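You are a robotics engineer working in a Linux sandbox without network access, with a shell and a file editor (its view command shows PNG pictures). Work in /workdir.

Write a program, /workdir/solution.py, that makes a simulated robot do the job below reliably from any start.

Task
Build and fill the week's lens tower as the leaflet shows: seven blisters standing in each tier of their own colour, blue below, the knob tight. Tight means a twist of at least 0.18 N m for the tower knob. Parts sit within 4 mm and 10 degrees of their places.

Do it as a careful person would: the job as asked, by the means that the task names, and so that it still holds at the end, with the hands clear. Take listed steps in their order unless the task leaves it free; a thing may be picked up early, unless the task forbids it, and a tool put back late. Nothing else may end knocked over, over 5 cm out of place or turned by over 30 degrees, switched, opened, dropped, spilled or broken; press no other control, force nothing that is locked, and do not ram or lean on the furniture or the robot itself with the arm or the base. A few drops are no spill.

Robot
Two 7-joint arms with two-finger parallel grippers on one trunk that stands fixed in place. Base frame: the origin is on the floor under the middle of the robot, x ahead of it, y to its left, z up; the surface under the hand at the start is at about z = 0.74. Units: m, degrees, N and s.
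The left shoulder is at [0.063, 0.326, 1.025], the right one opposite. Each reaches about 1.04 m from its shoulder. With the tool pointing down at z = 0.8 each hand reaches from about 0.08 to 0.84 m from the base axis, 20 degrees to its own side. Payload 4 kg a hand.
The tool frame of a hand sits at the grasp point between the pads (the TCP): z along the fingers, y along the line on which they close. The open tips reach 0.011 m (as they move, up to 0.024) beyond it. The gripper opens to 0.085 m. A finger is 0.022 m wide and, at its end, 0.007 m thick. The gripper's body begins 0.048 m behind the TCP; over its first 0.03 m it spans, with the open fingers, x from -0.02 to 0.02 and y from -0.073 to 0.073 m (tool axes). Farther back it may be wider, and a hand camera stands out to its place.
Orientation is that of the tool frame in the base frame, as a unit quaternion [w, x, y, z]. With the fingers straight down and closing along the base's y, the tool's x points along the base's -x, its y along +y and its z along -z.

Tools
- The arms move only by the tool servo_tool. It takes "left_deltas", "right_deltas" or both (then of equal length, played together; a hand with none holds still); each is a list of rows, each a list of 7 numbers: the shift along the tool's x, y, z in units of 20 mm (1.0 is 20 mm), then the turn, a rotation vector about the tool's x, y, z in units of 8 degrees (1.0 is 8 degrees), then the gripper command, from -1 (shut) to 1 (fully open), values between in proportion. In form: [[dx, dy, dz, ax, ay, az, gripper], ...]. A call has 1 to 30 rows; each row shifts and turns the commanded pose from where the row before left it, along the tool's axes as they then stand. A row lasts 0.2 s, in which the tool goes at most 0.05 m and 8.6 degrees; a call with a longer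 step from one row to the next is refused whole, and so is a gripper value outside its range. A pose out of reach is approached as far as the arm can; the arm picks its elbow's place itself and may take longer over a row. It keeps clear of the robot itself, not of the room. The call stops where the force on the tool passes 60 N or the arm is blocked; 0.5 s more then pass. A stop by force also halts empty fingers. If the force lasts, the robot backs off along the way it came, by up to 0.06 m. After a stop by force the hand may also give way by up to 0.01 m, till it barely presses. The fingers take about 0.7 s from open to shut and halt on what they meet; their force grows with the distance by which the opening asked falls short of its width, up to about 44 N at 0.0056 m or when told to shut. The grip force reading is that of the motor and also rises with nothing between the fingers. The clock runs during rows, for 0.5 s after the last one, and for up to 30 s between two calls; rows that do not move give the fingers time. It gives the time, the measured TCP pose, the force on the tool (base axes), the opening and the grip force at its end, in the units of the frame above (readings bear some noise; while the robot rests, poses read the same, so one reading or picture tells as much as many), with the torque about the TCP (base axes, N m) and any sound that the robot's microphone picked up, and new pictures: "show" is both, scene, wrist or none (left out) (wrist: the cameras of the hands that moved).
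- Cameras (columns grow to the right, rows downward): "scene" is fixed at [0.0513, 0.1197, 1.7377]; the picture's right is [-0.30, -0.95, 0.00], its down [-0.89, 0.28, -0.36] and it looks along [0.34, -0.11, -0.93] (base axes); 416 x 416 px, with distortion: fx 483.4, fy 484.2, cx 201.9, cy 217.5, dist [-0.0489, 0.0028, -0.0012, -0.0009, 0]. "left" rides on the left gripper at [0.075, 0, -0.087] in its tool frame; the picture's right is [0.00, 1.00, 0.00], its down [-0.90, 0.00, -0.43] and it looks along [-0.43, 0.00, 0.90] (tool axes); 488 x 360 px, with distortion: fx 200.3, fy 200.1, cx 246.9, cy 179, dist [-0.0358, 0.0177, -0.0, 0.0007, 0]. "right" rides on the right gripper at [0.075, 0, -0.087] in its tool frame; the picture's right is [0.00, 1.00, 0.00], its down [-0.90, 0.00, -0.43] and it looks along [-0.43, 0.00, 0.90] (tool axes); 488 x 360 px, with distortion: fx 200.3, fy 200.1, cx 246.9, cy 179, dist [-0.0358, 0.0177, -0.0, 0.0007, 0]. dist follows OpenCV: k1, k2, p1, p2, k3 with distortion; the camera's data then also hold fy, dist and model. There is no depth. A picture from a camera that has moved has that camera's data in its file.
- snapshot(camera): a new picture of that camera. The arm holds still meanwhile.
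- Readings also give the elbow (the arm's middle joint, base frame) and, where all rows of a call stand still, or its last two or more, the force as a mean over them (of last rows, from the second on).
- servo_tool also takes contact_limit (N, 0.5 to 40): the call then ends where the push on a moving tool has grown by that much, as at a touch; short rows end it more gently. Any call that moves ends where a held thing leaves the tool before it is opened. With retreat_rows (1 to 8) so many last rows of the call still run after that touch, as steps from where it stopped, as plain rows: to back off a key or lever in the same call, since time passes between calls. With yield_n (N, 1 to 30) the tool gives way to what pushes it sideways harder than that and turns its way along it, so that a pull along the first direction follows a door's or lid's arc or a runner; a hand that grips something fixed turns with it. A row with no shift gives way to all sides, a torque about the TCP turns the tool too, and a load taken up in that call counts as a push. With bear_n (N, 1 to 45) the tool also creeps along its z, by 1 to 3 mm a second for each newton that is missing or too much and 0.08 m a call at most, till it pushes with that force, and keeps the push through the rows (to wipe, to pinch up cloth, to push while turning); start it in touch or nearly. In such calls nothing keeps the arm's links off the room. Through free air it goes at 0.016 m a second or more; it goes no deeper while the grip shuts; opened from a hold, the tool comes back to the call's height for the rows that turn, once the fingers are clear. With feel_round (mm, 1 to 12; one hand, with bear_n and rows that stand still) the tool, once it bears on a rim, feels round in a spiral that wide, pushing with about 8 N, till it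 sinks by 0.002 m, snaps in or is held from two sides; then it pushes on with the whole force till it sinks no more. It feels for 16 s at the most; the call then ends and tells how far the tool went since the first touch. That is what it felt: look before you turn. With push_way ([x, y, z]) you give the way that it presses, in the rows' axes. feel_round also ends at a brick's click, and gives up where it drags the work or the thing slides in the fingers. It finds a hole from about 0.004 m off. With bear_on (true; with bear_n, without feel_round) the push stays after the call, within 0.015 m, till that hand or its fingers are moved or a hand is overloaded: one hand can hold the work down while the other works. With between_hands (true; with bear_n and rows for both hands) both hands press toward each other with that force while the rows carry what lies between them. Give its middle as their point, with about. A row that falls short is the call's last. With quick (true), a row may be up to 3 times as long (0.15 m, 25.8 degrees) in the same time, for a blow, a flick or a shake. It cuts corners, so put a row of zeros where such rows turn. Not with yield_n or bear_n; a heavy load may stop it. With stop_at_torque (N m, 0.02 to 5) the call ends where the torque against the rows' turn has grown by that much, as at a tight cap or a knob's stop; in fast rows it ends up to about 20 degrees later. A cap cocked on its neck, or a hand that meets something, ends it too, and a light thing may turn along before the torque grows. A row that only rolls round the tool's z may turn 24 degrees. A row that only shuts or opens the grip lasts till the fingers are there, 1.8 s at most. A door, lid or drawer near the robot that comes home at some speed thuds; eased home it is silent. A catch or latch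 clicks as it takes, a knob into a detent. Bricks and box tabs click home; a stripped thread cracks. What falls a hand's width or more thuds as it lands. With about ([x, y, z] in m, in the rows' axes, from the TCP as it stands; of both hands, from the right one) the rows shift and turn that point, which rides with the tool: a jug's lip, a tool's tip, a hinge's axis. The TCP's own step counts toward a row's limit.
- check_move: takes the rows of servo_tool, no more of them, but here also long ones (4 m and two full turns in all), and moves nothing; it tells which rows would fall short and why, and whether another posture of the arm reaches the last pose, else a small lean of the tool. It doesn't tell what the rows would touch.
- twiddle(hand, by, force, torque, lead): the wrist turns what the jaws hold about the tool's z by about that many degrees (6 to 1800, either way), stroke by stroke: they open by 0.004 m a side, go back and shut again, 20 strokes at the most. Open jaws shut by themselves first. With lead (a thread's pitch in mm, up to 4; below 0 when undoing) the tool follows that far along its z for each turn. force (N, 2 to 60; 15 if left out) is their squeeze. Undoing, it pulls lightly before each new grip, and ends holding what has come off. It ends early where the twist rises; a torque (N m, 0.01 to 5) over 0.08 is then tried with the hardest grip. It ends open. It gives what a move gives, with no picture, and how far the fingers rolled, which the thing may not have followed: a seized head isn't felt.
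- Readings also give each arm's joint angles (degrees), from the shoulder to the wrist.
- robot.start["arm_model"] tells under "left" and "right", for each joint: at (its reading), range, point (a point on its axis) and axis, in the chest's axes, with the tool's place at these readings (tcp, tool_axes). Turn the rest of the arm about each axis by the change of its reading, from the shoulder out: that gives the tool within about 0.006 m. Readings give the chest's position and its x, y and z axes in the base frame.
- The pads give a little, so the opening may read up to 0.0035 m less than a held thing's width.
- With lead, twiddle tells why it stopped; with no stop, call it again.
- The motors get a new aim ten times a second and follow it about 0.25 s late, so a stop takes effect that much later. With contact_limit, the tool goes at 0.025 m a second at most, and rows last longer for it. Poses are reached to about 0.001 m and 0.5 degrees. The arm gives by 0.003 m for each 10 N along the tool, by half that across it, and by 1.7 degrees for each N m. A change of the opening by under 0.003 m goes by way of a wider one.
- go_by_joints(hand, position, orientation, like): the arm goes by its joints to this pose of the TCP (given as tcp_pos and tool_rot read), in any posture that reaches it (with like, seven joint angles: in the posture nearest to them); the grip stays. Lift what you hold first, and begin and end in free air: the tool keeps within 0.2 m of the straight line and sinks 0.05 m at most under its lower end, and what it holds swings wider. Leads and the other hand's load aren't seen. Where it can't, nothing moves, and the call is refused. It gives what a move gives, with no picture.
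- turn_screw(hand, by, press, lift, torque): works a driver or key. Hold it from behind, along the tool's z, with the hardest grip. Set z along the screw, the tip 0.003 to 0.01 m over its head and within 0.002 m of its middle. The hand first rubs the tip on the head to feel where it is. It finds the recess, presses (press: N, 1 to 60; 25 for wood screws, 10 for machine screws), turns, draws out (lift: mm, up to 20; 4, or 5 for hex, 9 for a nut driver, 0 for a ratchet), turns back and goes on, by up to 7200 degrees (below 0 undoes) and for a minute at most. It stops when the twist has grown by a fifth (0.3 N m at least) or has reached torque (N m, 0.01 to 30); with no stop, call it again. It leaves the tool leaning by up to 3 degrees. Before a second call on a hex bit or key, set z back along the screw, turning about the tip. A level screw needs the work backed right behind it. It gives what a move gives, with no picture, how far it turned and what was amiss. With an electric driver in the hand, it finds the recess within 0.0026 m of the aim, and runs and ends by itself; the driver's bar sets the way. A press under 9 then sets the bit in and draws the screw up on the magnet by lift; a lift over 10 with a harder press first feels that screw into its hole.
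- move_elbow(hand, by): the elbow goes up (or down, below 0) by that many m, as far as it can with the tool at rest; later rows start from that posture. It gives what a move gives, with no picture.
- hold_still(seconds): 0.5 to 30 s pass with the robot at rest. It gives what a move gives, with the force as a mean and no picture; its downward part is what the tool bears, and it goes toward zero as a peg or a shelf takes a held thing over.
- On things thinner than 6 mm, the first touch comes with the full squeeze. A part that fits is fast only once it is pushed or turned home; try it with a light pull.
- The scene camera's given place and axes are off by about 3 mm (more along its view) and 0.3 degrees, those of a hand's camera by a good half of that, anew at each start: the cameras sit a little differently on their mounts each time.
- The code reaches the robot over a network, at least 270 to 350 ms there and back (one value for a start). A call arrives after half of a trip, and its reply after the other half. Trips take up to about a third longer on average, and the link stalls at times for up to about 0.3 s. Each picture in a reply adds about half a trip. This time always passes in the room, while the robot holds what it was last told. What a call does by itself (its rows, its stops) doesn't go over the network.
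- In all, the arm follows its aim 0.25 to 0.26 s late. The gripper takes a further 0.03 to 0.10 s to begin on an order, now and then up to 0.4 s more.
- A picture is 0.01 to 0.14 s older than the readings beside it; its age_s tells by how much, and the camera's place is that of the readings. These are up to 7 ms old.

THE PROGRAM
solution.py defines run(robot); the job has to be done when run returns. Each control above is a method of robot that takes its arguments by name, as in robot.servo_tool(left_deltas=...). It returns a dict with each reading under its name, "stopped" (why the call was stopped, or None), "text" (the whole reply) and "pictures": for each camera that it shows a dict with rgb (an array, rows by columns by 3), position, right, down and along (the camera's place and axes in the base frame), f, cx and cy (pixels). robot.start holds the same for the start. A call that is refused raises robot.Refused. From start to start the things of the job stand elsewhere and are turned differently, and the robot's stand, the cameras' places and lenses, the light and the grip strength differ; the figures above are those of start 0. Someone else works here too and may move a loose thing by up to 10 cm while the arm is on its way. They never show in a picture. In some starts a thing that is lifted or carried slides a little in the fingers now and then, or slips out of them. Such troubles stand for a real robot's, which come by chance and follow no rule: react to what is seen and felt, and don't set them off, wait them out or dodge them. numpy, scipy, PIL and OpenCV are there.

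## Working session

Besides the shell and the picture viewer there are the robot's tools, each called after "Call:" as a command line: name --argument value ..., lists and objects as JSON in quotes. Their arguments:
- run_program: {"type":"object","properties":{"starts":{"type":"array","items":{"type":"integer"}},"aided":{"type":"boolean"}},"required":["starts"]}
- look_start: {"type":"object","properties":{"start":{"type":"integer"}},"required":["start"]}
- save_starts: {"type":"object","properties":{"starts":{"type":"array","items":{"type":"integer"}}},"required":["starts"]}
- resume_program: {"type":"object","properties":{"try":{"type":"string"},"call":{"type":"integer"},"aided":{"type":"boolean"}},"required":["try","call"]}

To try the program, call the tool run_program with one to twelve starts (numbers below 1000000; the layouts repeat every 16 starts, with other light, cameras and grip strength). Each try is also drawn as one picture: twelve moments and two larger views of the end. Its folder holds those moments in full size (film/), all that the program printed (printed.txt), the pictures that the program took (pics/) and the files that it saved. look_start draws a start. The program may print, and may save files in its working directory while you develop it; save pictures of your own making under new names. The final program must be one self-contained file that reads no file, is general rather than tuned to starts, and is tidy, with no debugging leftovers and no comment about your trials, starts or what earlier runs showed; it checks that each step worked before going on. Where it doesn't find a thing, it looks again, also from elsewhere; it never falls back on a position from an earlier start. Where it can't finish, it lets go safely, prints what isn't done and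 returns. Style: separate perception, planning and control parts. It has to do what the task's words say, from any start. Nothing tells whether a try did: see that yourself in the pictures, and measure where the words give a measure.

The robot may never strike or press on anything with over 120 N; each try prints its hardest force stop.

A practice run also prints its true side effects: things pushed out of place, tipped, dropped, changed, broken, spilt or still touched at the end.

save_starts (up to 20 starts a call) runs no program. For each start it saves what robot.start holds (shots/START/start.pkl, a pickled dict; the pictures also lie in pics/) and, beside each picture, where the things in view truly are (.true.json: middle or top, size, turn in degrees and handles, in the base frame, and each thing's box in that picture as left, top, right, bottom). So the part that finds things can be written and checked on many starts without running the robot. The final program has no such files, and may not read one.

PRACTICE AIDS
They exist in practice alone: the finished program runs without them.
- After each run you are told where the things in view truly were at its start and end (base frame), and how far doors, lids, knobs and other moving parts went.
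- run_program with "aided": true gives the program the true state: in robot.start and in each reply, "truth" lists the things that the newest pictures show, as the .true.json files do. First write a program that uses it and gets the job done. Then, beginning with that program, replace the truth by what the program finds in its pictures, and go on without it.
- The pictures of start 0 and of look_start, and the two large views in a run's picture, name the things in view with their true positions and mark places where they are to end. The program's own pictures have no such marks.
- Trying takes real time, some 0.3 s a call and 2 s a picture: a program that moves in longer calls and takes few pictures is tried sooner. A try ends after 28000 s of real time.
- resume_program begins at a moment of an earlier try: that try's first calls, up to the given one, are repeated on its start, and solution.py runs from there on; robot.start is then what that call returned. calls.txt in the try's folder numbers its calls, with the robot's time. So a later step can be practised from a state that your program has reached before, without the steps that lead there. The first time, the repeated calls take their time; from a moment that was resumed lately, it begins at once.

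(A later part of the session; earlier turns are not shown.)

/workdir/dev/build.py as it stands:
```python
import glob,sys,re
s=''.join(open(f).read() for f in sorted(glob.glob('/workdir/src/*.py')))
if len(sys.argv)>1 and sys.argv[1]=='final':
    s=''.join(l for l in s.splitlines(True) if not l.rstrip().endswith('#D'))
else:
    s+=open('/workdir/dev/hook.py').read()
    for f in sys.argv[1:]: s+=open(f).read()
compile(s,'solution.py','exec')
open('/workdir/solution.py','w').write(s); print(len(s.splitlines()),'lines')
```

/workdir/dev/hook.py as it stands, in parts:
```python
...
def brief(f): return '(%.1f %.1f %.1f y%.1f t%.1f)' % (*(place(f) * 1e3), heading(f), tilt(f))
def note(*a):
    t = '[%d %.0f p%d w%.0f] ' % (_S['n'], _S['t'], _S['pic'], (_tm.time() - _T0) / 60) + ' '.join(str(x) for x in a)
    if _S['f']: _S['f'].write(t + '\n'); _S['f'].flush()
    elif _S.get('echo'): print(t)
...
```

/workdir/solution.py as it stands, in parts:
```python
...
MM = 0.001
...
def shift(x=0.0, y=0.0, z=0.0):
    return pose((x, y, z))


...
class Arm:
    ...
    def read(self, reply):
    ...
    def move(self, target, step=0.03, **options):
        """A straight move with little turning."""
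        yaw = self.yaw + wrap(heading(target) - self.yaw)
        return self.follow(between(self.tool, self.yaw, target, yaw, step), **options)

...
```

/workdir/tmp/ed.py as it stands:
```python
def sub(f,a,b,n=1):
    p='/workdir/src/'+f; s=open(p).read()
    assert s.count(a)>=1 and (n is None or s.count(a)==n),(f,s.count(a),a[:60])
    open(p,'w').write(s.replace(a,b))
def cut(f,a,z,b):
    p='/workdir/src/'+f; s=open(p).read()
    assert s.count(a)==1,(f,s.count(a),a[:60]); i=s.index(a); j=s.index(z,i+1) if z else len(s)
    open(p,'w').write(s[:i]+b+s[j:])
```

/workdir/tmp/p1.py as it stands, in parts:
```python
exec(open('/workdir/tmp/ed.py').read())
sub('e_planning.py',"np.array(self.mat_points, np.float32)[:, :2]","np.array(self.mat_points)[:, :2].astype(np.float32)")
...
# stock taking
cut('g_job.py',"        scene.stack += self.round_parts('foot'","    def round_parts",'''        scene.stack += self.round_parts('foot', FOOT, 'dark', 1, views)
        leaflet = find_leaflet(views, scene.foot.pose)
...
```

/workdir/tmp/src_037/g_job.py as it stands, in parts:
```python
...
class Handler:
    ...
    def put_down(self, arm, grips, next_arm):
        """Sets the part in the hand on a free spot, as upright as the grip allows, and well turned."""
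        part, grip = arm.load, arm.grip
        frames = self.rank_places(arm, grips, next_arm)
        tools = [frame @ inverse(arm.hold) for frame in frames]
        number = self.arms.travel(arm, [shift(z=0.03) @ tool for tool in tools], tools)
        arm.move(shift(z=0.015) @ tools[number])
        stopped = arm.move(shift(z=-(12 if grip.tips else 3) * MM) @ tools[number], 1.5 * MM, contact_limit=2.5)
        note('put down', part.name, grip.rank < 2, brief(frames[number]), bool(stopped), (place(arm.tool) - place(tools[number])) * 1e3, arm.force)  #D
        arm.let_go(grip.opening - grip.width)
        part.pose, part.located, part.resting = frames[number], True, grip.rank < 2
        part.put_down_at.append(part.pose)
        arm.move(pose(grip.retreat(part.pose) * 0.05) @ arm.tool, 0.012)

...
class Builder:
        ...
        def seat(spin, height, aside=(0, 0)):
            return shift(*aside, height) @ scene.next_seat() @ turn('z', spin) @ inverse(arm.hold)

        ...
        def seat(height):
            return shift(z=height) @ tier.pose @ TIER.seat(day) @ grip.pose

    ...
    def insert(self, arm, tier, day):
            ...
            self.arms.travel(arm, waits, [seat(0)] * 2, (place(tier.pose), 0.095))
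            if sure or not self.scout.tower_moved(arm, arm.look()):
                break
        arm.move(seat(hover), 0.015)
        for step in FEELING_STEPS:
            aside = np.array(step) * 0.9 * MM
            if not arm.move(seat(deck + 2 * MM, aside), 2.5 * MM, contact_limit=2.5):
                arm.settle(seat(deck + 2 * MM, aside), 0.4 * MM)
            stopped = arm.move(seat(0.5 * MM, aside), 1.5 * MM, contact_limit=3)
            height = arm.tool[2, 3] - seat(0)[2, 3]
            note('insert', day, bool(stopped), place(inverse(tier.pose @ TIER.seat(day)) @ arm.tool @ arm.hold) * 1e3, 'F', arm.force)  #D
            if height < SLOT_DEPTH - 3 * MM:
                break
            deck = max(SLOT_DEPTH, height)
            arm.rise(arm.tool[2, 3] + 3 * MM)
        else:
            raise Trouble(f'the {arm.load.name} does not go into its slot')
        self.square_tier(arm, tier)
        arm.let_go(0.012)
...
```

```bash
cd /workdir && python - <<'E'
exec(open('tmp/ed.py').read())
sub('g_job.py',"        stopped = arm.move(shift(z=-(12 if","        arm.move(shift(z=-(12 if")
sub('g_job.py',"brief(frames[number]), bool(stopped), ","brief(frames[number]), ")
sub('g_job.py',"            stopped = arm.move(seat(0.5 * MM","            arm.move(seat(0.5 * MM")
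sub('g_job.py',"note('insert', day, bool(stopped), ","note('insert', day, ")
E
python dev/build.py final; sed -n 60,470p solution.py
```

```text
2501 lines

def carry(matrix, points):
    return np.asarray(points, float) @ matrix[:3, :3].T + matrix[:3, 3]


def place(matrix):
    return matrix[:3, 3].copy()


def heading(matrix):
    """The turn about the vertical, read from the y axis."""
    return np.degrees(np.arctan2(-matrix[0, 1], matrix[1, 1]))


def tilt(matrix):
    return np.degrees(np.arccos(np.clip(matrix[2, 2], -1, 1)))


def upright(position, yaw=0.0):
    return pose(position) @ turn('z', yaw)


def wrap(degrees, period=360.0):
    return (degrees + period / 2) % period - period / 2


def unit(vectors):
    vectors = np.asarray(vectors, float)
    return vectors / np.maximum(np.linalg.norm(vectors, axis=-1, keepdims=True), 1e-12)


def soft(values, low, high):
    """A ramp from 0 at `low` to 1 at `high`."""
    return np.clip((values - low) / (high - low), 0, 1)


def apart(a, b):
    """Level distance between two poses."""
    return float(np.hypot(*(a[:2, 3] - b[:2, 3])))


def spokes(count):
    """Level directions, evenly spread."""
    angle = (np.arange(count) + 0.5) * 2 * np.pi / count
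    return np.c_[np.cos(angle), np.sin(angle), np.zeros(count)]


class Box:
    def __init__(self, frame, low, high):
        self.back, self.low, self.high = inverse(frame), np.array(low, float), np.array(high, float)

    def corners(self):
        return carry(inverse(self.back), list(product(*zip(self.low, self.high))))

    def skin(self, spacing):
        """Points that tile the surface, with their normals times their areas."""
        size, points, normals = self.high - self.low, [], []
        counts = np.maximum(np.round(size / spacing), 1).astype(int)
        ticks = [low + (np.arange(n) + 0.5) / n * side for low, side, n in zip(self.low, size, counts)]
        for axis, (sense, end) in product(range(3), ((-1, self.low), (1, self.high))):
            face = list(product(*ticks[:axis], [end[axis]], *ticks[axis + 1:]))
            points += face
            normals += [sense * np.eye(3)[axis] * size.prod() / size[axis] / len(face)] * len(face)
        return carry(inverse(self.back), points), np.array(normals) @ self.back[:3, :3]

    def distance(self, points):
        local = carry(self.back, points)
        beyond = np.maximum(self.low - local, local - self.high)
        return np.linalg.norm(np.maximum(beyond, 0), axis=-1) + np.minimum(beyond.max(-1), 0)

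    def hides(self, eye, points):
        start = carry(self.back, eye)
        way = carry(self.back, points) - start
        way = np.where(np.abs(way) < 1e-12, 1e-12, way)
        a, b = (self.low - start) / way, (self.high - start) / way
        enter, leave = np.minimum(a, b).max(-1), np.maximum(a, b).min(-1)
        return (enter < leave) & (leave > 0) & (enter < 1)


class Cylinder:
    def __init__(self, frame, radius, low, high):
        self.back, self.radius, self.low, self.high = inverse(frame), radius, low, high

    def corners(self):
        return carry(inverse(self.back), np.vstack([spokes(24) * self.radius + UP * z for z in (self.low, self.high)]))

    def skin(self, spacing):
        """Points that tile the surface, with their normals times their areas."""
        rings, levels = (max(1, round(size / spacing)) for size in (self.radius, self.high - self.low))
        points, normals = [], []
        for radius in (np.arange(rings) + 0.5) / rings * self.radius:
            around = spokes(int(np.ceil(2 * np.pi * radius / spacing)))
            for sense, z in ((-1, self.low), (1, self.high)):
                points.append(around * radius + UP * z)
                normals.append(0 * around + sense * UP * 2 * np.pi * radius * self.radius / rings / len(around))
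        around, rise = spokes(int(np.ceil(2 * np.pi * self.radius / spacing))), (self.high - self.low) / levels
        for z in self.low + (np.arange(levels) + 0.5) * rise:
            points.append(around * self.radius + UP * z)
            normals.append(around * 2 * np.pi * self.radius * rise / len(around))
        return carry(inverse(self.back), np.vstack(points)), np.vstack(normals) @ self.back[:3, :3]

    def distance(self, points):
        local = carry(self.back, points)
        beyond = np.stack([np.hypot(local[..., 0], local[..., 1]) - self.radius,
                           np.maximum(self.low - local[..., 2], local[..., 2] - self.high)], -1)
        return np.linalg.norm(np.maximum(beyond, 0), axis=-1) + np.minimum(beyond.max(-1), 0)

    def hides(self, eye, points):
        start = carry(self.back, eye)
        way = carry(self.back, points) - start
        way = np.where(np.abs(way) < 1e-12, 1e-12, way)
        square = (way[..., :2] ** 2).sum(-1)
        middle = -(way[..., :2] @ start[:2]) / square
        reach = middle ** 2 - (start[:2] @ start[:2] - self.radius ** 2) / square
        half = np.sqrt(np.maximum(reach, 0))
        a, b = (self.low - start[2]) / way[..., 2], (self.high - start[2]) / way[..., 2]
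        enter = np.maximum(middle - half, np.minimum(a, b))
        leave = np.minimum(middle + half, np.maximum(a, b))
        return (reach > 0) & (enter < leave) & (leave > 0) & (enter < 1)


def finger_reach(opening):
    """How far the finger tips stand beyond the TCP: they swing on links 57 mm long."""
    swing = (opening / 2 - 5 * MM) / (57 * MM)
    return 24.5 * MM - 57 * MM * (1 - np.sqrt(1 - swing ** 2))


# ======================================================================================
# Perception: pictures, and the fitting of outlines to them
# ======================================================================================

WOOD_COLOUR = np.array([1.0, 0.80, 0.53])
FAINT_EDGE = 0.025
CAMERA_SEAT = shift(0.075, 0, -0.087) @ turn('y', -25.5) @ turn('z', 90)


class Mount:
    """How a hand's camera truly sits, relative to where the robot says that it does."""
    DOUBT = np.r_[1.5 * MM, 1.5 * MM, 3.5 * MM, np.radians([0.15] * 3)]

    def __init__(self):
        self.error = np.zeros(6)


def balanced(rgb):
    """The picture, scaled so that the table and the mat have their usual colour."""
    colours = np.maximum(rgb[rgb.shape[0] // 3::3, ::3].reshape(-1, 3).astype(np.float32), 1)
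    warm = colours[(colours[:, 0] > 1.25 * colours[:, 2]) & (colours[:, 1] > colours[:, 2]) & (colours[:, 0] > 50)]
    wood = warm if len(warm) > 0.05 * len(colours) else colours
    typical = np.median(wood / wood[:, :1], 0) * np.median(wood[:, 0])
    return (rgb * (WOOD_COLOUR / typical)).astype(np.float32)


class View:
    """One picture of a hand's camera, with the hand's pose at that moment."""

    def __init__(self, picture, opening, mount):
        self.rgb = balanced(picture['rgb'])
        self.stated = pose(picture['position'],
                           np.array([picture['right'], picture['down'], picture['along']]).T)
        self.focal = np.array([picture['f'], picture.get('fy', picture['f'])])
        self.centre = np.array([picture['cx'], picture['cy']])
        self.lens = np.array(picture.get('dist', [0] * 5), float)
        self.tool, self.opening, self.mount = self.stated @ inverse(CAMERA_SEAT), opening, mount

    @property
    def camera(self):
        return self.stated @ nudge(self.mount.error)

    @property
    def eye(self):
        return place(self.camera)

    def depth(self, points):
        return carry(inverse(self.camera), points)[..., 2]

    def project(self, points, camera=None):
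        local = carry(inverse(self.camera if camera is None else camera), points)
        depth = np.maximum(local[..., 2], 1e-3)
        x, y = np.clip(local[..., 0] / depth, -2, 2), np.clip(local[..., 1] / depth, -2, 2)
        k1, k2, p1, p2, k3 = self.lens
        r2 = x * x + y * y
        gain = 1 + r2 * (k1 + r2 * (k2 + r2 * k3))
        bent = np.stack([x * gain + 2 * p1 * x * y + p2 * (r2 + 2 * x * x),
                         y * gain + p1 * (r2 + 2 * y * y) + 2 * p2 * x * y], -1)
        return bent * self.focal + self.centre

    def at(self, pixels, image=None):
        """Colours at pixel places, given as an array of rows by columns by 2."""
        return cv2.remap(self.rgb if image is None else image, pixels.astype(np.float32), None,
                         cv2.INTER_CUBIC if image is None else cv2.INTER_LINEAR,
                         borderMode=cv2.BORDER_REPLICATE)

    @cached_property
    def slopes(self):
        smooth = cv2.GaussianBlur(self.rgb, (0, 0), 0.8)
        return [cv2.Sobel(smooth, cv2.CV_32F, *order) / 8 for order in ((1, 0), (0, 1))]

    @cached_property
    def colours(self):
        """How much each pixel looks like each of the colours on the table, from 0 to 1."""
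        red, green, blue = cv2.split(np.log(cv2.GaussianBlur(self.rgb, (0, 0), 0.6) + 0.04))
        cool, violet, level = blue - red, (red + blue) / 2 - green, np.exp((green + blue) / 2)
        plain = soft(cool, -0.42, -0.25) * soft(cool, 0.5, 0.3) * soft(violet, 0.2, 0.1)
        return {'blue': soft(cool, 0.15, 0.45) * soft(violet, 0.15, 0.05),
                'purple': soft(violet, 0.12, 0.32) * soft(cool, -0.55, -0.35),
                'white': plain * soft(level, 0.55, 0.75),
                'dark': plain * soft(level, 0.70, 0.50),
                'grey': plain * soft(level, 0.90, 0.65),
                'wood': soft(cool, -0.28, -0.45) * soft(violet, 0.15, 0.05),
                'label': soft(cool, -0.58, -0.35) * soft(cool, 0.45, 0.15) * soft(violet, 0.25, 0.12),
                'light': blue}

    @cached_property
    def open_sight(self):
        """1 in the pixels that show the room, 0 at the rim and where the gripper stands."""
        sight = np.zeros(self.rgb.shape[:2], np.float32)
        sight[3:-3, 3:-3] = 1
        for box in self.own_hand:
            hull = cv2.convexHull(np.round(self.project(box.corners())).astype(np.int32))
            cv2.fillConvexPoly(sight, hull, 0)
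        return sight

    @cached_property
    def own_hand(self):
        """The parts of the gripper that stand in the picture."""
        inner, tip = self.opening / 2 - 0.7 * MM, finger_reach(self.opening)
        solids = [Box(self.tool, (-0.022, -0.045, -0.12), (0.022, 0.045, -0.045))]
        for side in (self.tool, self.tool @ turn('z', 180)):
            solids += [Box(side, (-0.0125, inner, tip - 0.04), (0.0125, inner + 0.010, tip + MM)),
                       Box(side, (-0.0125, inner, tip - 0.04), (0.0125, inner + 0.017, tip - 0.016)),
                       Box(side, (-0.021, min(inner, 0.02), -0.07), (0.021, inner + 0.035, tip - 0.036))]
        return solids

    def sees(self, points, solids=(), margin=3):
        pixels, eye = self.project(points), self.eye
        size = np.array(self.rgb.shape[1::-1])
        seen = ((pixels > margin) & (pixels < size - 1 - margin)).all(-1)
        for solid in [*self.own_hand, *solids]:
            seen &= ~solid.hides(eye, points)
        return seen


class Outline:
    """Samples of a part's edges, in the part's frame.

    Each has a point, the edge's direction, a direction across it that leaves the face,
    and weights for red, green and blue whose sum is greater on the face than beyond it.
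    """

    def __init__(self, points, along, outward, tint):
        self.points = np.asarray(points, float).reshape(-1, 3)
        self.along, self.outward, self.tint = (
            np.broadcast_to(np.asarray(a, float), self.points.shape) for a in (along, outward, tint))

    def fields(self):
        return self.points, self.along, self.outward, self.tint

    def __add__(self, other):
        return Outline(*(np.vstack(pair) for pair in zip(self.fields(), other.fields())))

    def __getitem__(self, chosen):
        return Outline(*(field[chosen] for field in self.fields()))

    def moved(self, frame):
        axes = frame[:3, :3].T
        return Outline(carry(frame, self.points), self.along @ axes, self.outward @ axes, self.tint)


def line(start, end, outward, tint, count):
    share = ((np.arange(count) + 0.5) / count)[:, None]
    start, end = np.array(start, float), np.array(end, float)
    return Outline(start + share * (end - start), unit(end - start), outward, tint)


def circle(radius, height, tint, count, hole=False):
    radial = spokes(count)
    return Outline(radial * radius + UP * height, np.cross(UP, radial), -radial if hole else radial, tint)


def joined(outlines):
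    return sum(outlines[1:], outlines[0])


def in_sight(shape, frame, view, solids):
    outline = shape.outline(carry(inverse(frame), view.eye))
    return outline[view.sees(carry(frame, outline.points), [*solids, *shape.masks(frame)])]


def in_picture(view, outline, frame):
    """The samples' pixels, with the directions along the edges and out across them."""
    placed = outline.moved(frame)
    pixels, ahead, outside = view.project(
        placed.points + 0.2 * MM * np.array([0 * placed.along, placed.along, placed.outward]))
    along = unit(ahead - pixels)
    normal = along[:, ::-1] * (1, -1)
    return pixels, along, normal * np.where((normal * (outside - pixels)).sum(1) < 0, -1, 1)[:, None]


def search_shape(shape, guesses, views, span, cell=1.5 * MM, solids=()):
    """Shifts each guess level by up to `span`; gives (score, pose) for each, best first."""
    steps = np.arange(-int(span / cell), int(span / cell) + 1) * cell
    offsets = np.array([(x, y, 0) for x in steps for y in steps if np.hypot(x, y) <= span + cell / 2])
    results = []
    for guess in guesses:
        total, count = np.zeros(len(offsets)), 0
        for view in views:
            outline = in_sight(shape, guess, view, solids)
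            if len(outline.points) < 4:
                continue
            _, _, normal = in_picture(view, outline, guess)
            pixels = view.project(carry(guess, outline.points)[:, None] + offsets)
            response = -sum(np.einsum('nsc,nc->ns', view.at(pixels, slope), outline.tint * normal[:, [axis]])
                            for axis, slope in enumerate(view.slopes))
            total += (response / (np.abs(response) + FAINT_EDGE)).sum(0)
            count += len(normal)
        results.append((total.max() / (count + 10), pose(offsets[total.argmax()]) @ guess))
    return sorted(results, key=lambda result: -result[0])


def match_edges(view, outline, frame, reach):
    """Looks across each sample, `reach` pixels either way, for the step in the picture.

    Returns the pixels found, the normals and the steps' strengths (0 where there is none).
    """
    pixels, along, normal = in_picture(view, outline, frame)
    offsets = np.arange(-2 * np.ceil(reach) - 5, 2 * np.ceil(reach) + 6) / 2
    strip = pixels[:, None] + offsets[None, :, None] * normal[:, None]
    colours = sum(view.at(strip + side * along[:, None]) for side in (-0.7, 0, 0.7)) / 3
    profile = np.einsum('nsc,nc->ns', colours, outline.tint)
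    slope = -2 * ndimage.gaussian_filter1d(profile, 1.2, axis=1, order=1, mode='nearest')
    peak = np.zeros_like(slope)
    inner = slope[:, 1:-1]
    peak[:, 1:-1] = np.where((inner >= slope[:, :-2]) & (inner > slope[:, 2:]), inner, 0)
    liking = np.exp(-0.5 * (offsets / reach) ** 2) * (np.abs(offsets) <= reach + 0.5)
    best = np.clip(np.argmax(peak * liking, 1), 1, len(offsets) - 2)
    rows = np.arange(len(best))
    before, top, after = (slope[rows, best + i] for i in (-1, 0, 1))
    fine = np.clip((before - after) / np.minimum(2 * (before - 2 * top + after), -1e-6), -0.5, 0.5)
    strength = np.maximum(peak[rows, best], 0) * (liking[best] > 0)
    return pixels + (offsets[best] + fine / 2)[:, None] * normal, normal, strength


class Fit:
    """A part's pose, with the share of its edges in sight that lie where the pose puts them."""

    def __init__(self, frame, shares, counts):
        self.pose, self.shares = frame, shares
        self.count = int(sum(counts))
        self.share = float(np.dot(shares, counts) / max(self.count, 1))


def fit_shape(shape, guess, views, doubt, solids=(), reaches=(5, 3, 2, 1.5, 1.5), mount=None):
    """Moves a part from `guess` until its outline lies on the edges in the views.

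    `doubt` says how far each of its six freedoms may be off (m, then degrees). With `mount`,
    the seat of the camera is fitted as well.
    """
    scale = np.r_[doubt[:3], np.radians(doubt[3:])]
    if mount is not None:
        scale = np.r_[scale, Mount.DOUBT]
    state = np.zeros(len(scale))
    if mount is not None:
        state[6:] = mount.error / Mount.DOUBT

    def misses(values, matches):
        values = values * scale
        frame = guess @ nudge(values[:6])
        parts = []
        for view, points, found, normal, _ in matches:
            camera = view.camera if mount is None else view.stated @ nudge(values[6:])
            parts.append(((view.project(carry(frame, points), camera) - found) * normal).sum(1))
        return np.concatenate(parts)

    for reach in reaches:
        frame, matches = guess @ nudge((state * scale)[:6]), []
        for view in views:
            outline = in_sight(shape, frame, view, solids)
            if len(outline.points) >= 4:
                found, normal, strength = match_edges(view, outline, frame, reach)
                clear = np.clip(strength / FAINT_EDGE - 0.35, 0, 1)
                matches.append((view, outline.points, found, normal, clear))
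        if not matches:
            return Fit(guess, [0.0], [0])
        clear = np.concatenate([match[4] for match in matches])
        for _ in range(3):
            miss = misses(state, matches)
            slopes = np.stack([(misses(state + 1e-3 * axis, matches) - miss) / 1e-3
                               for axis in np.eye(len(state))], 1)
            weight = clear / (1 + (miss / (0.3 * reach)) ** 2) ** 2 / 0.5 ** 2
            stiffness = slopes.T @ (slopes * weight[:, None]) + np.eye(len(state))
            state = state - np.linalg.solve(stiffness, slopes.T @ (weight * miss) + state)
        if mount is not None:
            mount.error = (state * scale)[6:]
    good = (np.abs(misses(state, matches)) < 0.8) & (clear > 0.3)
    counts = [len(match[1]) for match in matches]
    shares = [part.mean() for part in np.split(good, np.cumsum(counts)[:-1])]
    return Fit(guess @ nudge((state * scale)[:6]), shares, counts)


# ======================================================================================
# Perception: the shapes of the parts
# ======================================================================================

TABLE_TOP, MAT_TOP, RACK_FLOOR, RACK_TOP = 0.740, 0.748, 0.752, 0.764
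RACK_PITCH = 52 * MM
DAYS = 7
DAY_ANGLE = 360.0 / DAYS

NOT_WOOD = np.array([-0.8, -0.1, 0.9])
LIGHT = np.array([0.2, 0.35, 0.45])
```

```bash
cd /workdir && grep -v '#D$' src/d_search.py; grep -v '#D$' src/d_stray.py | sed -n 1,330p
```

```text
# ======================================================================================
# Perception: finding the parts on the table
# ======================================================================================

CELL = 2.5 * MM
GRID = np.stack(np.meshgrid(np.arange(0.12, 0.88, CELL), np.arange(-0.62, 0.62, CELL), indexing='ij'), -1)


class Overhead:
    """A view's colours laid out on a level plane, as a map seen from above."""

    def __init__(self, view, height):
        spots = np.dstack([GRID, np.full(GRID.shape[:2], height)])[::4, ::4]
        rows, columns = np.indices(GRID.shape[:2], np.float32) / 4
        self.view = view
        self.pixels = cv2.remap(view.project(spots).astype(np.float32), columns, rows, cv2.INTER_LINEAR,
                                borderMode=cv2.BORDER_REPLICATE)
        self.seen = view.at(self.pixels, view.open_sight)

    def ring(self, colour, inner, outer):
        """The mean of a colour in a ring round each cell, and the share of that ring in sight."""
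        cells = np.arange(-int(outer / CELL), int(outer / CELL) + 1) * CELL
        span = np.hypot(*np.meshgrid(cells, cells))
        ring = ((span >= inner) & (span <= outer)).astype(np.float32)
        shade = self.view.at(self.pixels, self.view.colours[colour]) * self.seen
        total, share = (cv2.filter2D(image, -1, ring / ring.sum(), borderType=cv2.BORDER_CONSTANT)
                        for image in (shade, self.seen))
        return total / np.maximum(share, 0.05), share


def disc_likeness(plan, colour, radius):
    inside, inside_seen = plan.ring(colour, 0, radius)
    beyond, beyond_seen = plan.ring(colour, radius + 6 * MM, radius + 16 * MM)
    wood, _ = plan.ring('wood', radius + 6 * MM, radius + 16 * MM)
    return (np.maximum(inside - 0.8 * beyond, 0) * soft(wood, 0.1, 0.5),
            soft(np.minimum(inside_seen, beyond_seen), 0.4, 1.0))


def spacer_likeness(plan):
    rim, _ = plan.ring('light', 10 * MM, 15 * MM)
    bore, _ = plan.ring('light', 0, 8 * MM)
    beyond, seen = plan.ring('light', 20 * MM, 28 * MM)
    wood, _ = plan.ring('wood', 20 * MM, 28 * MM)
    return (np.sqrt(soft(rim - beyond, 0, 0.6) * soft(rim - bore, -0.05, 0.6)) * soft(wood, 0.2, 0.6),
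            soft(seen, 0.6, 1.0))


def blister_likeness(plan, colour):
    inside, seen = plan.ring(colour, 0, 10 * MM)
    wood, _ = plan.ring('wood', 22 * MM, 32 * MM)
    return np.sqrt(np.maximum(inside, 0)) * soft(wood, 0.2, 0.5), soft(seen, 0.7, 1.0)


def likely_places(views, height, likeness, spacing, most, solids, room):
    """The level places that look most like a thing in the views, and have `room` to the solids."""
    maps = [likeness(Overhead(view, height)) for view in views]
    score = sum(value * weight for value, weight in maps) / np.maximum(sum(weight for _, weight in maps), 0.5)
    places = []
    while len(places) < most and score.max() >= 0.15:
        best = GRID[np.unravel_index(np.argmax(score), score.shape)]
        free = all(solid.distance(np.r_[best, MAT_TOP + 0.01]) > room for solid in solids)
        places += [best] * free
        score[np.hypot(GRID[..., 0] - best[0], GRID[..., 1] - best[1]) < (spacing if free else 0.012)] = 0
    return places


def foot_heading(views, frame):
    """The foot's turn, from the seven day labels; each faces a flat of the post."""
    angles = np.radians(np.arange(0, 360, 1.0))
    spots = np.array([np.c_[r * np.cos(angles), r * np.sin(angles), np.full(len(angles), FOOT.height)]
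                      for r in np.arange(62, 69) * MM])
    spots, wave = carry(frame, spots), 0
    for view in views:
        seen = view.sees(spots, FOOT.masks(frame)).all(0)
        if seen.sum() > 100:
            light = np.log(view.at(view.project(spots)) @ LIGHT + 0.05).mean(0)[seen]
            wave += ((light - light.mean()) * np.exp(1j * DAYS * angles[seen])).sum()
    return np.degrees(np.angle(wave)) / DAYS


def nearest_views(views, position, most):
    """The views that show a place from closest by."""
    point = np.array([[position[0], position[1], MAT_TOP + 0.015]])
    showing = [view for view in views if view.sees(point, margin=25)[0]]
    return sorted(showing, key=lambda view: np.linalg.norm(view.eye - point))[:most]


def resting_guesses(shape, position):
    """The ways in which a part may rest at a place; a small one may lean on the mat's edge."""
    on_mat, on_table = (shift(position[0], position[1], z) for z in (MAT_TOP, TABLE_TOP))
    if shape is TIER:
        return [base @ turn('z', yaw) for base in (on_mat, on_table) for yaw in np.arange(8) * DAY_ANGLE / 8]
    if shape not in (SPACER, KNOB):
        return [on_mat] if shape is FOOT else [on_mat, on_table]
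    middle = shift(z=shape.height / 2)
    leaning = [on_mat @ shift(z=-2 * MM) @ middle @ turn('z', way) @ turn('y', 22) @ turn('z', -way)
               @ inverse(middle) for way in range(0, 360, 45)]
    return [on_mat, on_table, *leaning]


def fit_resting(shape, guess, views, solids=()):
    """Fits a part in all its freedoms, then lays it flat where it is nearly so."""
    small = shape.radius < 0.03
    lean, spin = (8 if small else 3), (5 if shape is TIER else 1e-3)
    fit = fit_shape(shape, guess, views, (4 * MM, 4 * MM, 3 * MM, lean, lean, spin), solids, (4, 3, 2, 1.5))
    if tilt(fit.pose) > (8 if small else 2.5):
        return fit
    x, y, z = place(fit.pose)
    flat = upright((x, y, MAT_TOP if z > (MAT_TOP + TABLE_TOP) / 2 else TABLE_TOP), heading(fit.pose))
    return fit_level(shape, flat, views, solids, (2, 1.5))


def fit_level(shape, guess, views, solids=(), reaches=(4, 2, 1.5)):
    """Fits only where a part stands on its support, and how it is turned."""
    spin = 1e-3 if shape in (FOOT, SPACER, LID, KNOB) else 5
    return fit_shape(shape, guess, views, (4 * MM, 4 * MM, 1e-5, 1e-3, 1e-3, spin), solids, reaches)


def fit_mount(shape, guess, views, solids=()):
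    """Fits the camera's seat to its views of a part at a known height; gives the part's pose, or None."""
    mount, lean = views[0].mount, 4 if tilt(guess) > 1 else 1e-3
    earlier, doubt = mount.error, (5 * MM, 5 * MM, 0.1 * MM * lean, lean, lean, 5 if shape is TIER else 1e-3)
    fit = fit_shape(shape, guess, views, doubt, solids, (5, 4, 3, 2, 1.5, 1.5), mount)
    if (min(fit.shares) if shape is TIER else fit.share) > 0.6:
        return fit.pose
    mount.error = earlier
    return None


def recognise_at(shape, position, views, solids=(), span=9 * MM):
    """Gives (score, fit) for a round part near a place, or None."""
    views = nearest_views(views, position, 4)
    views = [view for view in views if view.mount is views[0].mount][:3]
    if not views:
        return None
    score, guess = search_shape(shape, resting_guesses(shape, position), views, span, solids=solids)[0]
    if score < 0.3:
        return None
    fit = (fit_level if shape is FOOT else fit_resting)(shape, guess, views, solids)
    return (score * fit.share, fit) if fit.share > 0.5 else None


def find_round(shape, colour, views, others=(), count=1):
    """The poses of the `count` best round parts of that shape and colour that the views show."""
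    small = shape.radius < 0.03
    likeness = spacer_likeness if shape is SPACER else lambda plan: disc_likeness(plan, colour, shape.radius)
    height = MAT_TOP + {SPACER: 0.020, KNOB: 0.008, LID: 0.004}.get(shape, 0.016)
    solids = [solid for other in others for solid in other.solids()]
    places = likely_places(views, height, likeness, 1.8 * shape.radius, count + (4 if small else 1),
                           solids, 0.5 * shape.radius)
    found = [result for result in (recognise_at(shape, at, views, solids) for at in places) if result]
    return [fit.pose for _, fit in sorted(found, key=lambda result: -result[0])[:count]]


def find_leaflet(views, foot):
    guesses = [upright((foot[0, 3] + 0.18, foot[1, 3], TABLE_TOP + 4 * MM), yaw) for yaw in np.arange(-24, 25, 2)]
    guess = search_shape(LEAFLET, guesses, views, 0.12, 5 * MM)[0][1]
    fit = fit_level(LEAFLET, guess, views)
    return fit.pose if fit.share > 0.5 else None


def find_blisters(colour, views, others):
    """The poses of the blisters of that colour that stand in their racks."""
    solids = [solid for other in others for solid in other.solids()]
    places = likely_places(views, RACK_FLOOR + 0.032, lambda plan: blister_likeness(plan, colour),
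                           30 * MM, 12, solids, 0.012)
    found = []
    while places and len(found) < DAYS:
        at = places.pop(0)
        near = nearest_views(views, at, 3)
        if not near or any(np.hypot(*(other[:2, 3] - at)) < 0.025 for other in found):
            continue
        for yaws in ((0, 180), np.arange(15, 360, 15)):
            guesses = [upright((*at, RACK_FLOOR), yaw) for yaw in yaws]
            score, guess = search_shape(SUNK_BLISTER, guesses, near, 12 * MM, solids=solids)[0]
            if score < 0.25:
                break
            fit = fit_level(SUNK_BLISTER, guess, near, solids)
            if score > 0.5 and fit.share > 0.5:
                found.append(fit.pose)
                places = [carry(fit.pose, (0, y, 0))[:2] for y in (-RACK_PITCH, RACK_PITCH)] + places
                break
    return found


def refit_blister(frame, view):
    """The pose of a standing blister close to where it was; or None. Only a side view tells how it faces."""
    from_the_side = abs(unit(view.eye - place(frame)) @ frame[:3, 1]) < 0.25
    guesses = [frame] + [frame @ turn('z', 180)] * bool(from_the_side)
    guess = search_shape(SUNK_BLISTER, guesses, [view], 7 * MM, MM)[0][1]
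    fit = fit_level(SUNK_BLISTER, guess, [view])
    return fit.pose if fit.share > 0.5 else None


def label_contrast(view, frame, colour):
    """How much paler the label of a blister in its slot is than the band above: 1, or 0 with none."""
    across = np.array([-12, -11, -10, -9, 9, 10, 11, 12])
    label, band = (np.array(list(product(xs, [-BLISTER.half_depth / MM], zs))) * MM
                   for xs, zs in ((np.arange(-11, 12, 2), np.arange(19, 26)), (across, np.arange(31, 43))))
    label, band = (np.log(np.maximum(view.at(view.project(carry(frame, points))[None])[0].mean(0), 0) + 0.04)
                   for points in (label, band))
    return float((band - label) @ {'blue': (-1, 0, 1), 'purple': (0.9, -1.8, 0.9)}[colour])


def fit_on_post(shape, frame, view, solids):
    """Fits a part that should sit on the post at `frame`, leaving its height free."""
    if shape.radius < 0.03:
        return fit_shape(shape, frame, [view], (0.4 * MM, 0.4 * MM, 4 * MM, 1e-3, 1e-3, 1e-3), solids, (6, 4, 2, 1.5))
    yaws, spin = (np.arange(-24, 25, 4), 5) if isinstance(shape, Tier) else ([0], 1e-3)
    guess = search_shape(shape, [frame @ turn('z', yaw) for yaw in yaws], [view], 8 * MM, solids=solids)[0][1]
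    return fit_shape(shape, guess, [view], (2 * MM, 2 * MM, 2 * MM, 1e-3, 1e-3, spin), solids)


# ======================================================================================
# Perception: finding a part that has fallen, however it lies
# ======================================================================================

BODY, LABEL, EITHER = range(3)


def covered(view, solids, margin=2):
    """1 in the pixels on which the solids stand."""
    mask = np.zeros(view.rgb.shape[:2], np.uint8)
    for solid in solids:
        points = solid.corners()
        if view.depth(points).min() < 0.02:
            points = np.vstack([points, solid.skin(0.01)[0]])
        points = points[view.depth(points) >= 0.02]
        if len(points):
            cv2.fillConvexPoly(mask, cv2.convexHull(np.round(view.project(points)).astype(np.int32)), 1)
    return cv2.dilate(mask, np.ones((2 * margin + 1,) * 2, np.uint8)).astype(np.float32)


def higher_than(tier, parts):
    """The solids that reach higher than a tier's deck."""
    return [solid for part in parts for solid in part.solids()
            if solid.corners()[:, 2].max() > tier.pose[2, 3] + TIER.deck + MM]


class Evidence:
    """How far each pixel of a view speaks for the body or the label of a missing part.

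    With `tier`, labels count on that tier's deck too, though the grey foot lies behind it.
    """

    def __init__(self, view, shape, colour, others, tier=None):
        def mask(parts, margin):
            return covered(view, [solid for part in parts for solid in part.solids()], margin)

        label = view.colours['label']
        known_grey = mask([other for other in others if other.shape not in (TIER, RACK)], 2)
        if tier:
            on_deck = covered(view, tier.solids()[:1], 0) > 0
            known_grey[on_deck] = covered(view, higher_than(tier, others))[on_deck]
        if colour == 'white':
            body, known_body = cv2.morphologyEx(label, cv2.MORPH_OPEN, np.ones((5, 5))), known_grey
        else:
            body = view.colours['grey' if colour == 'dark' else colour]
            known_body = mask([other for other in others if other.colour == colour or other.shape is LEAFLET], 3)
        if shape in (KNOB, SPACER):
            large_surfaces = cv2.dilate(cv2.erode(body, np.ones((45, 45))), np.ones((61, 61)))
            known_body = np.maximum(known_body, large_surfaces)
        new_body, new_label = body * (1 - known_body), label * (1 - known_grey) * (colour in TIER_TINTS)
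        for_body, for_label = new_body - 0.6 * (1 - body), new_label - 0.15 * (1 - label) - 0.6 * body
        self.view = view
        self.sharp = np.dstack([for_body, for_label, np.maximum(for_body, for_label)]) * view.open_sight[..., None]
        self.blurred = cv2.GaussianBlur(self.sharp, (0, 0), 2)
        beside_body = np.maximum(cv2.dilate(new_body, np.ones((15, 15))), known_body)
        self.hint = np.maximum(np.maximum(for_body, for_label * beside_body), 0) * view.open_sight


def surface(shape):
    """Points on a part's outside, their normals times their areas, and what each looks like."""
    solids = shape.solids(pose())
    spacing = 3.5 * MM if size_of(shape) < 0.04 else 9 * MM
    points, normals = (np.vstack(field) for field in zip(*(solid.skin(spacing) for solid in solids)))
    outside = np.all([solid.distance(points + unit(normals) * 0.1 * MM) > 0 for solid in solids], 0)
    points, normals = points[outside], normals[outside]
    kinds = np.full(len(points), BODY)
    if isinstance(shape, Blister):
        front = normals[:, 1] < 0
        kinds[front & (np.abs(points[:, 0]) < 7 * MM)] = EITHER
        kinds[front & (points[:, 2] < shape.rail_height)] = LABEL
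    return points - UP * shape.height / 2, normals, kinds


def size_of(shape):
    return shape.height / 2 if isinstance(shape, Blister) else shape.radius


def support_for(skin, middles, evidence, sharp=True):
    """For each pose of a part's middle: the evidence on its silhouettes, and their area."""
    points, normals, kinds = skin
    axes = middles[:, :3, :3].astype(np.float32)
    placed = points.astype(np.float32) @ axes.transpose(0, 2, 1) + middles[:, None, :3, 3].astype(np.float32)
    total, area = np.zeros(len(middles)), np.zeros(len(middles))
    for item in evidence:
        sight = np.einsum('nij,ni->nj', axes, unit(item.view.eye - middles[:, :3, 3]))
        weight = np.maximum(sight @ normals.T, 0)
        facing = np.nonzero(weight)
        pixels = np.zeros((*weight.shape, 2), np.float32)
        pixels[facing] = item.view.project(placed[facing])
        values = item.view.at(pixels, item.sharp if sharp else item.blurred)[:, np.arange(len(kinds)), kinds]
        total += (weight * values).sum(1)
        area += weight.sum(1)
    sunk = np.maximum(TABLE_TOP - placed[..., 2].min(1), 0)
    on_its_head = soft(-middles[:, 2, 2], 0.7, 0.9) * (kinds != BODY).any()
    return total - area * (sunk / 0.02 + 0.3 * on_its_head), area


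def likely_spots(shape, evidence, others, near, span, most=3):
    """The points near a place, just over some support, at which the views show something unexplained."""
    size = size_of(shape)
    steps = np.arange(-span, span, size / 5)
    grid = np.array(list(product(near[0] + steps, near[1] + steps, np.arange(MAT_TOP, 0.93, size / 4))))
    votes, counts = np.zeros(len(grid)), np.zeros(len(grid))
    for item in evidence:
        view = item.view
        blur = 0.4 * size * view.focal[0] / np.linalg.norm(view.eye - (*near[:2], MAT_TOP))
        pixels = view.project(grid).reshape(len(steps), -1, 2)
        seen = view.at(pixels, view.open_sight).ravel()
        votes += seen * np.sqrt(view.at(pixels, cv2.GaussianBlur(item.hint, (0, 0), blur)).ravel())
        counts += seen
    votes /= np.maximum(counts, min(len(evidence), 2.5))
    grid, votes = grid[votes > 0.2], votes[votes > 0.2]
    gap = grid[:, 2] - TABLE_TOP - 4 * MM
    for other in others:
        for solid in other.solids():
            distance = solid.distance(grid)
            gap = np.minimum(gap, np.where((distance > 0) & (other.shape is LEAFLET), 1, distance))
    votes *= (gap > 0) * soft(gap, size + 0.016, size + 6 * MM)
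    spots = []
    while len(spots) < most and votes.max(initial=0) > 0.22:
        spots.append(grid[votes.argmax()])
        votes[np.linalg.norm(grid - spots[-1], axis=1) < 1.3 * size] = 0
    return spots


def dome_contrast(middle, views):
    """Above 0 where the back of a blister is rougher at its dome than at its top, as it should be."""
    patch = np.array(list(product(np.arange(-10, 11), [-1.6], np.arange(6, 20)))) * MM
    contrast = 0.0
    for view in views:
        facing = max(unit(view.eye - place(middle)) @ middle[:3, 1] - 0.3, 0)
        dome, top = (np.log(view.at(view.project(carry(middle, patch * (1, 1, end)))[None]) @ LIGHT + 0.05).std()
                     for end in (-1, 1))
        contrast += facing * (dome - top) / (dome + top + 1e-6)
    return contrast


def climb(skin, middles, evidence, size, random, first_stage=0):
    """Improves each pose by trial, in ever smaller steps, and drops the worse ones on the way."""
    for keep, reach, sharp in ((48, 1.0, False), (24, 0.6, False), (12, 0.35, True), (6, 0.15, True))[first_stage:]:
        middles = middles[:keep]
        for _ in range(3):
            steps = random.normal(size=(len(middles), 1200 // keep, 6)) * reach * np.repeat([0.13 * size, 0.17], 3)
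            steps[:, 0] = 0
            tries = (middles[:, None] @ nudges(steps.reshape(-1, 6)).reshape(*steps.shape[:2], 4, 4))
            scores = support_for(skin, tries.reshape(-1, 4, 4), evidence, sharp)[0].reshape(steps.shape[:2])
            middles = tries[np.arange(len(tries)), scores.argmax(1)][np.argsort(-scores.max(1))]
    return middles[0]


def rough_pose(shape, evidence, spot):
    """The pose near a spot whose silhouettes cover most of the evidence."""
    skin, size, random = surface(shape), size_of(shape), np.random.default_rng(0)
    middles = np.tile(np.eye(4), (5000, 1, 1))
    middles[:, :3, :3] = Rotation.from_quat(random.normal(size=(len(middles), 4))).as_matrix()
    middles[:, :3, 3] = spot + random.normal(size=(len(middles), 3)) * size / 4
    scores = support_for(skin, middles, evidence, sharp=False)[0]
    best = climb(skin, middles[np.argsort(-scores)], evidence, size, random)
    if shape is BLISTER and best[2, 2] < 0.7 and dome_contrast(best, [item.view for item in evidence]) < -0.2:
        best = climb(skin, (best @ turn('y', 180))[None], evidence, size, random, 2)
    return best @ shift(z=-shape.height / 2)


def agreement(shape, frame, evidence):
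    """From -0.6 to 1: how well the colours on a part's silhouettes suit it."""
    (total,), (area,) = support_for(surface(shape), (frame @ shift(z=shape.height / 2))[None], evidence)
    return total / area


def turned_about_middle(frame, shape, rotation):
    middle = pose(carry(frame, UP * shape.height / 2))
    return middle @ rotation @ inverse(middle) @ frame


def squared_up(frame, shape, within):
    """The pose turned about its middle so that its steepest axis is plumb, if it nearly is."""
    axis = frame[:3, np.abs(frame[2, :3]).argmax()]
    axis = axis * np.sign(axis[2])
    if axis[2] < np.cos(np.radians(within)):
        return frame
    swing = unit(np.cross(axis, UP)) * np.arccos(min(axis[2], 1))
    return turned_about_middle(frame, shape, nudge(np.r_[0, 0, 0, swing]))


def lowest_point(frame, shape):
    return min(solid.corners()[:, 2].min() for solid in shape.solids(frame))


def grounded(frame, shape):
    """The pose shifted so that the part rests on the mat or the table, if it lies square and nearly does."""
    gap = min((lowest_point(frame, shape) - level for level in (MAT_TOP, TABLE_TOP)), key=abs)
    return shift(z=-gap) @ frame if abs(gap) < 3 * MM and np.abs(frame[2, :2]).max() > 0.999 else frame


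def standing_blister(spot, views, solids, racks):
    """The fit of a blister that stands near a spot: in or on a rack, or on the mat or the table."""
    to_rack = min([apart(rack.pose, pose(spot)) for rack in racks], default=0.016)
    levels = [RACK_FLOOR, RACK_TOP] * bool(to_rack < 0.02) + [MAT_TOP, TABLE_TOP] * bool(to_rack > 0.012)
    guesses = [upright((*spot[:2], level), yaw) for level, yaw in product(levels, range(0, 360, 15))]
    guesses = [guess for _, guess in search_shape(SUNK_BLISTER, guesses, views, 9 * MM, solids=solids)[:3]]
    return max((fit_level(SUNK_BLISTER, guess, views, solids) for guess in guesses), key=lambda fit: fit.share)


def fallen_blister(spot, evidence, views, solids, racks):
    """Gives the pose of a blister at a spot, and whether it stands upright; or None."""
    standing = standing_blister(spot, views, solids, racks)
    stands = (standing.count > 80 and agreement(BLISTER, standing.pose, evidence) > 0.6 - 1.2 * standing.share
              and all(solid.distance(carry(standing.pose, UP * 0.02)) > 0 for solid in solids))
    if stands and standing.share > 0.75:
        return standing.pose, True
    rough = rough_pose(BLISTER, evidence, spot)
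    fit = fit_shape(BLISTER, rough, views, (2.3 * MM, 2.3 * MM, 2.3 * MM, 5, 5, 5), solids, (3, 2, 1.5))
    colours = agreement(BLISTER, rough, evidence)
    if stands and standing.share > max(0.55, fit.share - 0.1):
        return standing.pose, True
    if colours < 0.15 or fit.share < 0.25 or colours + fit.share < 0.75:
        return None
    return grounded(squared_up(fit.pose if fit.share > 0.45 else rough, BLISTER, 5), BLISTER), False


def guesses_on_tier(tier, views, others):
    """Yields a blister's shape and likeliest poses on the deck: upright, flat, on edge, and propped on the hub."""
    deck, centred = tier.pose @ shift(z=TIER.deck), shift(z=-BLISTER.height / 2)
    evidence = [Evidence(view, BLISTER, tier.colour, others, tier) for view in views]
    spots = np.vstack([spokes(round(1.6 * radius)) * radius * MM for radius in range(24, 60, 4)]) - place(centred)
    middles = deck @ np.array([upright(spot, yaw) for spot, yaw in product(spots, range(0, 360, 15))])
    scores = np.concatenate([support_for(surface(BLISTER), some, evidence, False)[0] for some in np.split(middles, 8)])
    yield BlisterOnTier(tier.colour, 'upright'), middles[np.argsort(-scores)[:12]] @ centred
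    seats = (('flat', 'x', shift(0.043, 0, BLISTER.half_depth)), ('on edge', 'y', shift(0.043, 0, BLISTER.half_width)),
             ('flat', 'x', shift(0.033, 0, 0.012) @ turn('y', 24)))
    for (stance, axis, seat), tipped in product(seats, (90, -90)):
        shape = BlisterOnTier(tier.colour, stance)
        guesses = [deck @ turn('z', bearing) @ seat @ turn('z', yaw) @ turn(axis, tipped) @ centred
                   for bearing, yaw in product(range(0, 360, 36), range(0, 360, 10))]
        results = search_shape(shape, guesses, views, 0.47 * seat[0, 3], 2 * MM, higher_than(tier, others))
        yield shape, [guess for _, guess in results[:12]]


def blister_on_tier(tier, views, others):
    """Gives the pose of a blister that has fallen on the deck of its own tier; or None."""
    solids, best, frame = higher_than(tier, others), 0.45, None
    for shape, guesses in guesses_on_tier(tier, views, others):
        guesses = [turned_about_middle(guess, shape, turn('z', yaw)) for guess, yaw in product(guesses, (-5, 0, 5))]
        guess = search_shape(shape, guesses, views, 4 * MM, MM, solids)[0][1]
        fit = fit_shape(shape, guess, views, (2 * MM, 2 * MM, 2 * MM, 4, 4, 4), solids, (3, 2, 1.5))
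        # On edge, the outline is so plain that more of it fits by chance.
        merit = fit.share - 0.1 * (shape.stance == 'on edge')
        if fit.count > 120 and merit > best:
            best, frame = merit, squared_up(fit.pose, BLISTER, 5)
        if best > 0.6:
            break
    return frame


def hole_contrast(frame, views):
    """Above 0 where the views show a hole in the knob's underside, and below 0 where it is plain."""
    hole = np.vstack([spokes(8) * radius for radius in (1.5 * MM, 3 * MM)])
    face = np.vstack([spokes(16) * radius for radius in (8 * MM, 11 * MM)])
    contrast = 0.0
    for view in views:
        facing = max(unit(place(frame) - view.eye) @ frame[:3, 2] - 0.2, 0)
        inner, outer = (view.at(view.project(carry(frame, points))[None])[0] @ LIGHT for points in (hole, face))
        contrast += facing * (1 - np.percentile(inner, 25) / max(np.median(outer), 0.01) - 0.17)
    return contrast


def fit_either_way_up(shape, frame, views, solids):
    """The better fit of a round part that fills that disc, with its top up or down."""
    fits = []
    for guess in (frame, turned_over(frame, shape)):
        if shape is TIER and guess[2, 2] > 0:
            guess = search_shape(TIER, [guess @ turn('z', yaw) for yaw in np.arange(0, DAY_ANGLE, 4)],
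                                 views, 4 * MM, solids=solids)[0][1]
        doubt = (*[0.1 * shape.radius] * 3, 5, 5, 5 if shape is TIER else 1e-3)
        fits.append(fit_shape(shape, guess, views, doubt, solids, (6, 4, 2, 1.5)))
    best = max(fits, key=lambda fit: fit.share + (1 if shape is SPACER else 0.05) * fit.pose[2, 2])
    if shape is KNOB:
        best.pose = max(best.pose, turned_over(best.pose, KNOB), key=lambda way: hole_contrast(way, views))
    return best


def fallen_round(shape, rough, evidence, views, solids):
    """Gives the share of the edges of a round part near `rough` that fit, and its pose."""
    fit = fit_either_way_up(shape, rough, views, solids)
    plausible = fit.count >= 40 and agreement(shape, fit.pose, evidence) > max(0.8 - fit.share, 0.05)
    return fit.share * plausible, fit.pose


def find_lost(shape, colour, views, others, near):
    """Gives the pose of a part near a place, however it lies, and whether it stands as it should; or None."""
    solids = [solid for other in others if other.shape is not RACK for solid in other.solids()]
    evidence = [Evidence(view, shape, colour, others) for view in views]
    spots = likely_spots(shape, evidence, others, near, 0.13)
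    if shape is BLISTER:
        racks = [other for other in others if other.shape is RACK]
        return next(filter(None, (fallen_blister(spot, evidence, views, solids, racks) for spot in spots)), None)
    share, frame = 0, None
    for rough in chain(find_round(shape, colour, views, others), (rough_pose(shape, evidence, spot) for spot in spots)):
        share, frame = max((share, frame), fallen_round(shape, rough, evidence, views, solids), key=lambda fit: fit[0])
        if share > 0.75:
            break
    if share < 0.58:
        return None
    if tilt(frame) < 30 and frame[2, 3] < MAT_TOP + 4 * MM:
        return fit_resting(shape, frame, views, solids).pose, True
    return squared_up(frame, shape, 4), False
```

```bash
cd /workdir && python dev/build.py final && cp solution.py tmp/final_038.py && cp -r src tmp/src_038 && grep -c "note(\|brief(\|open(" solution.py
```

```text
2501 lines
0
```

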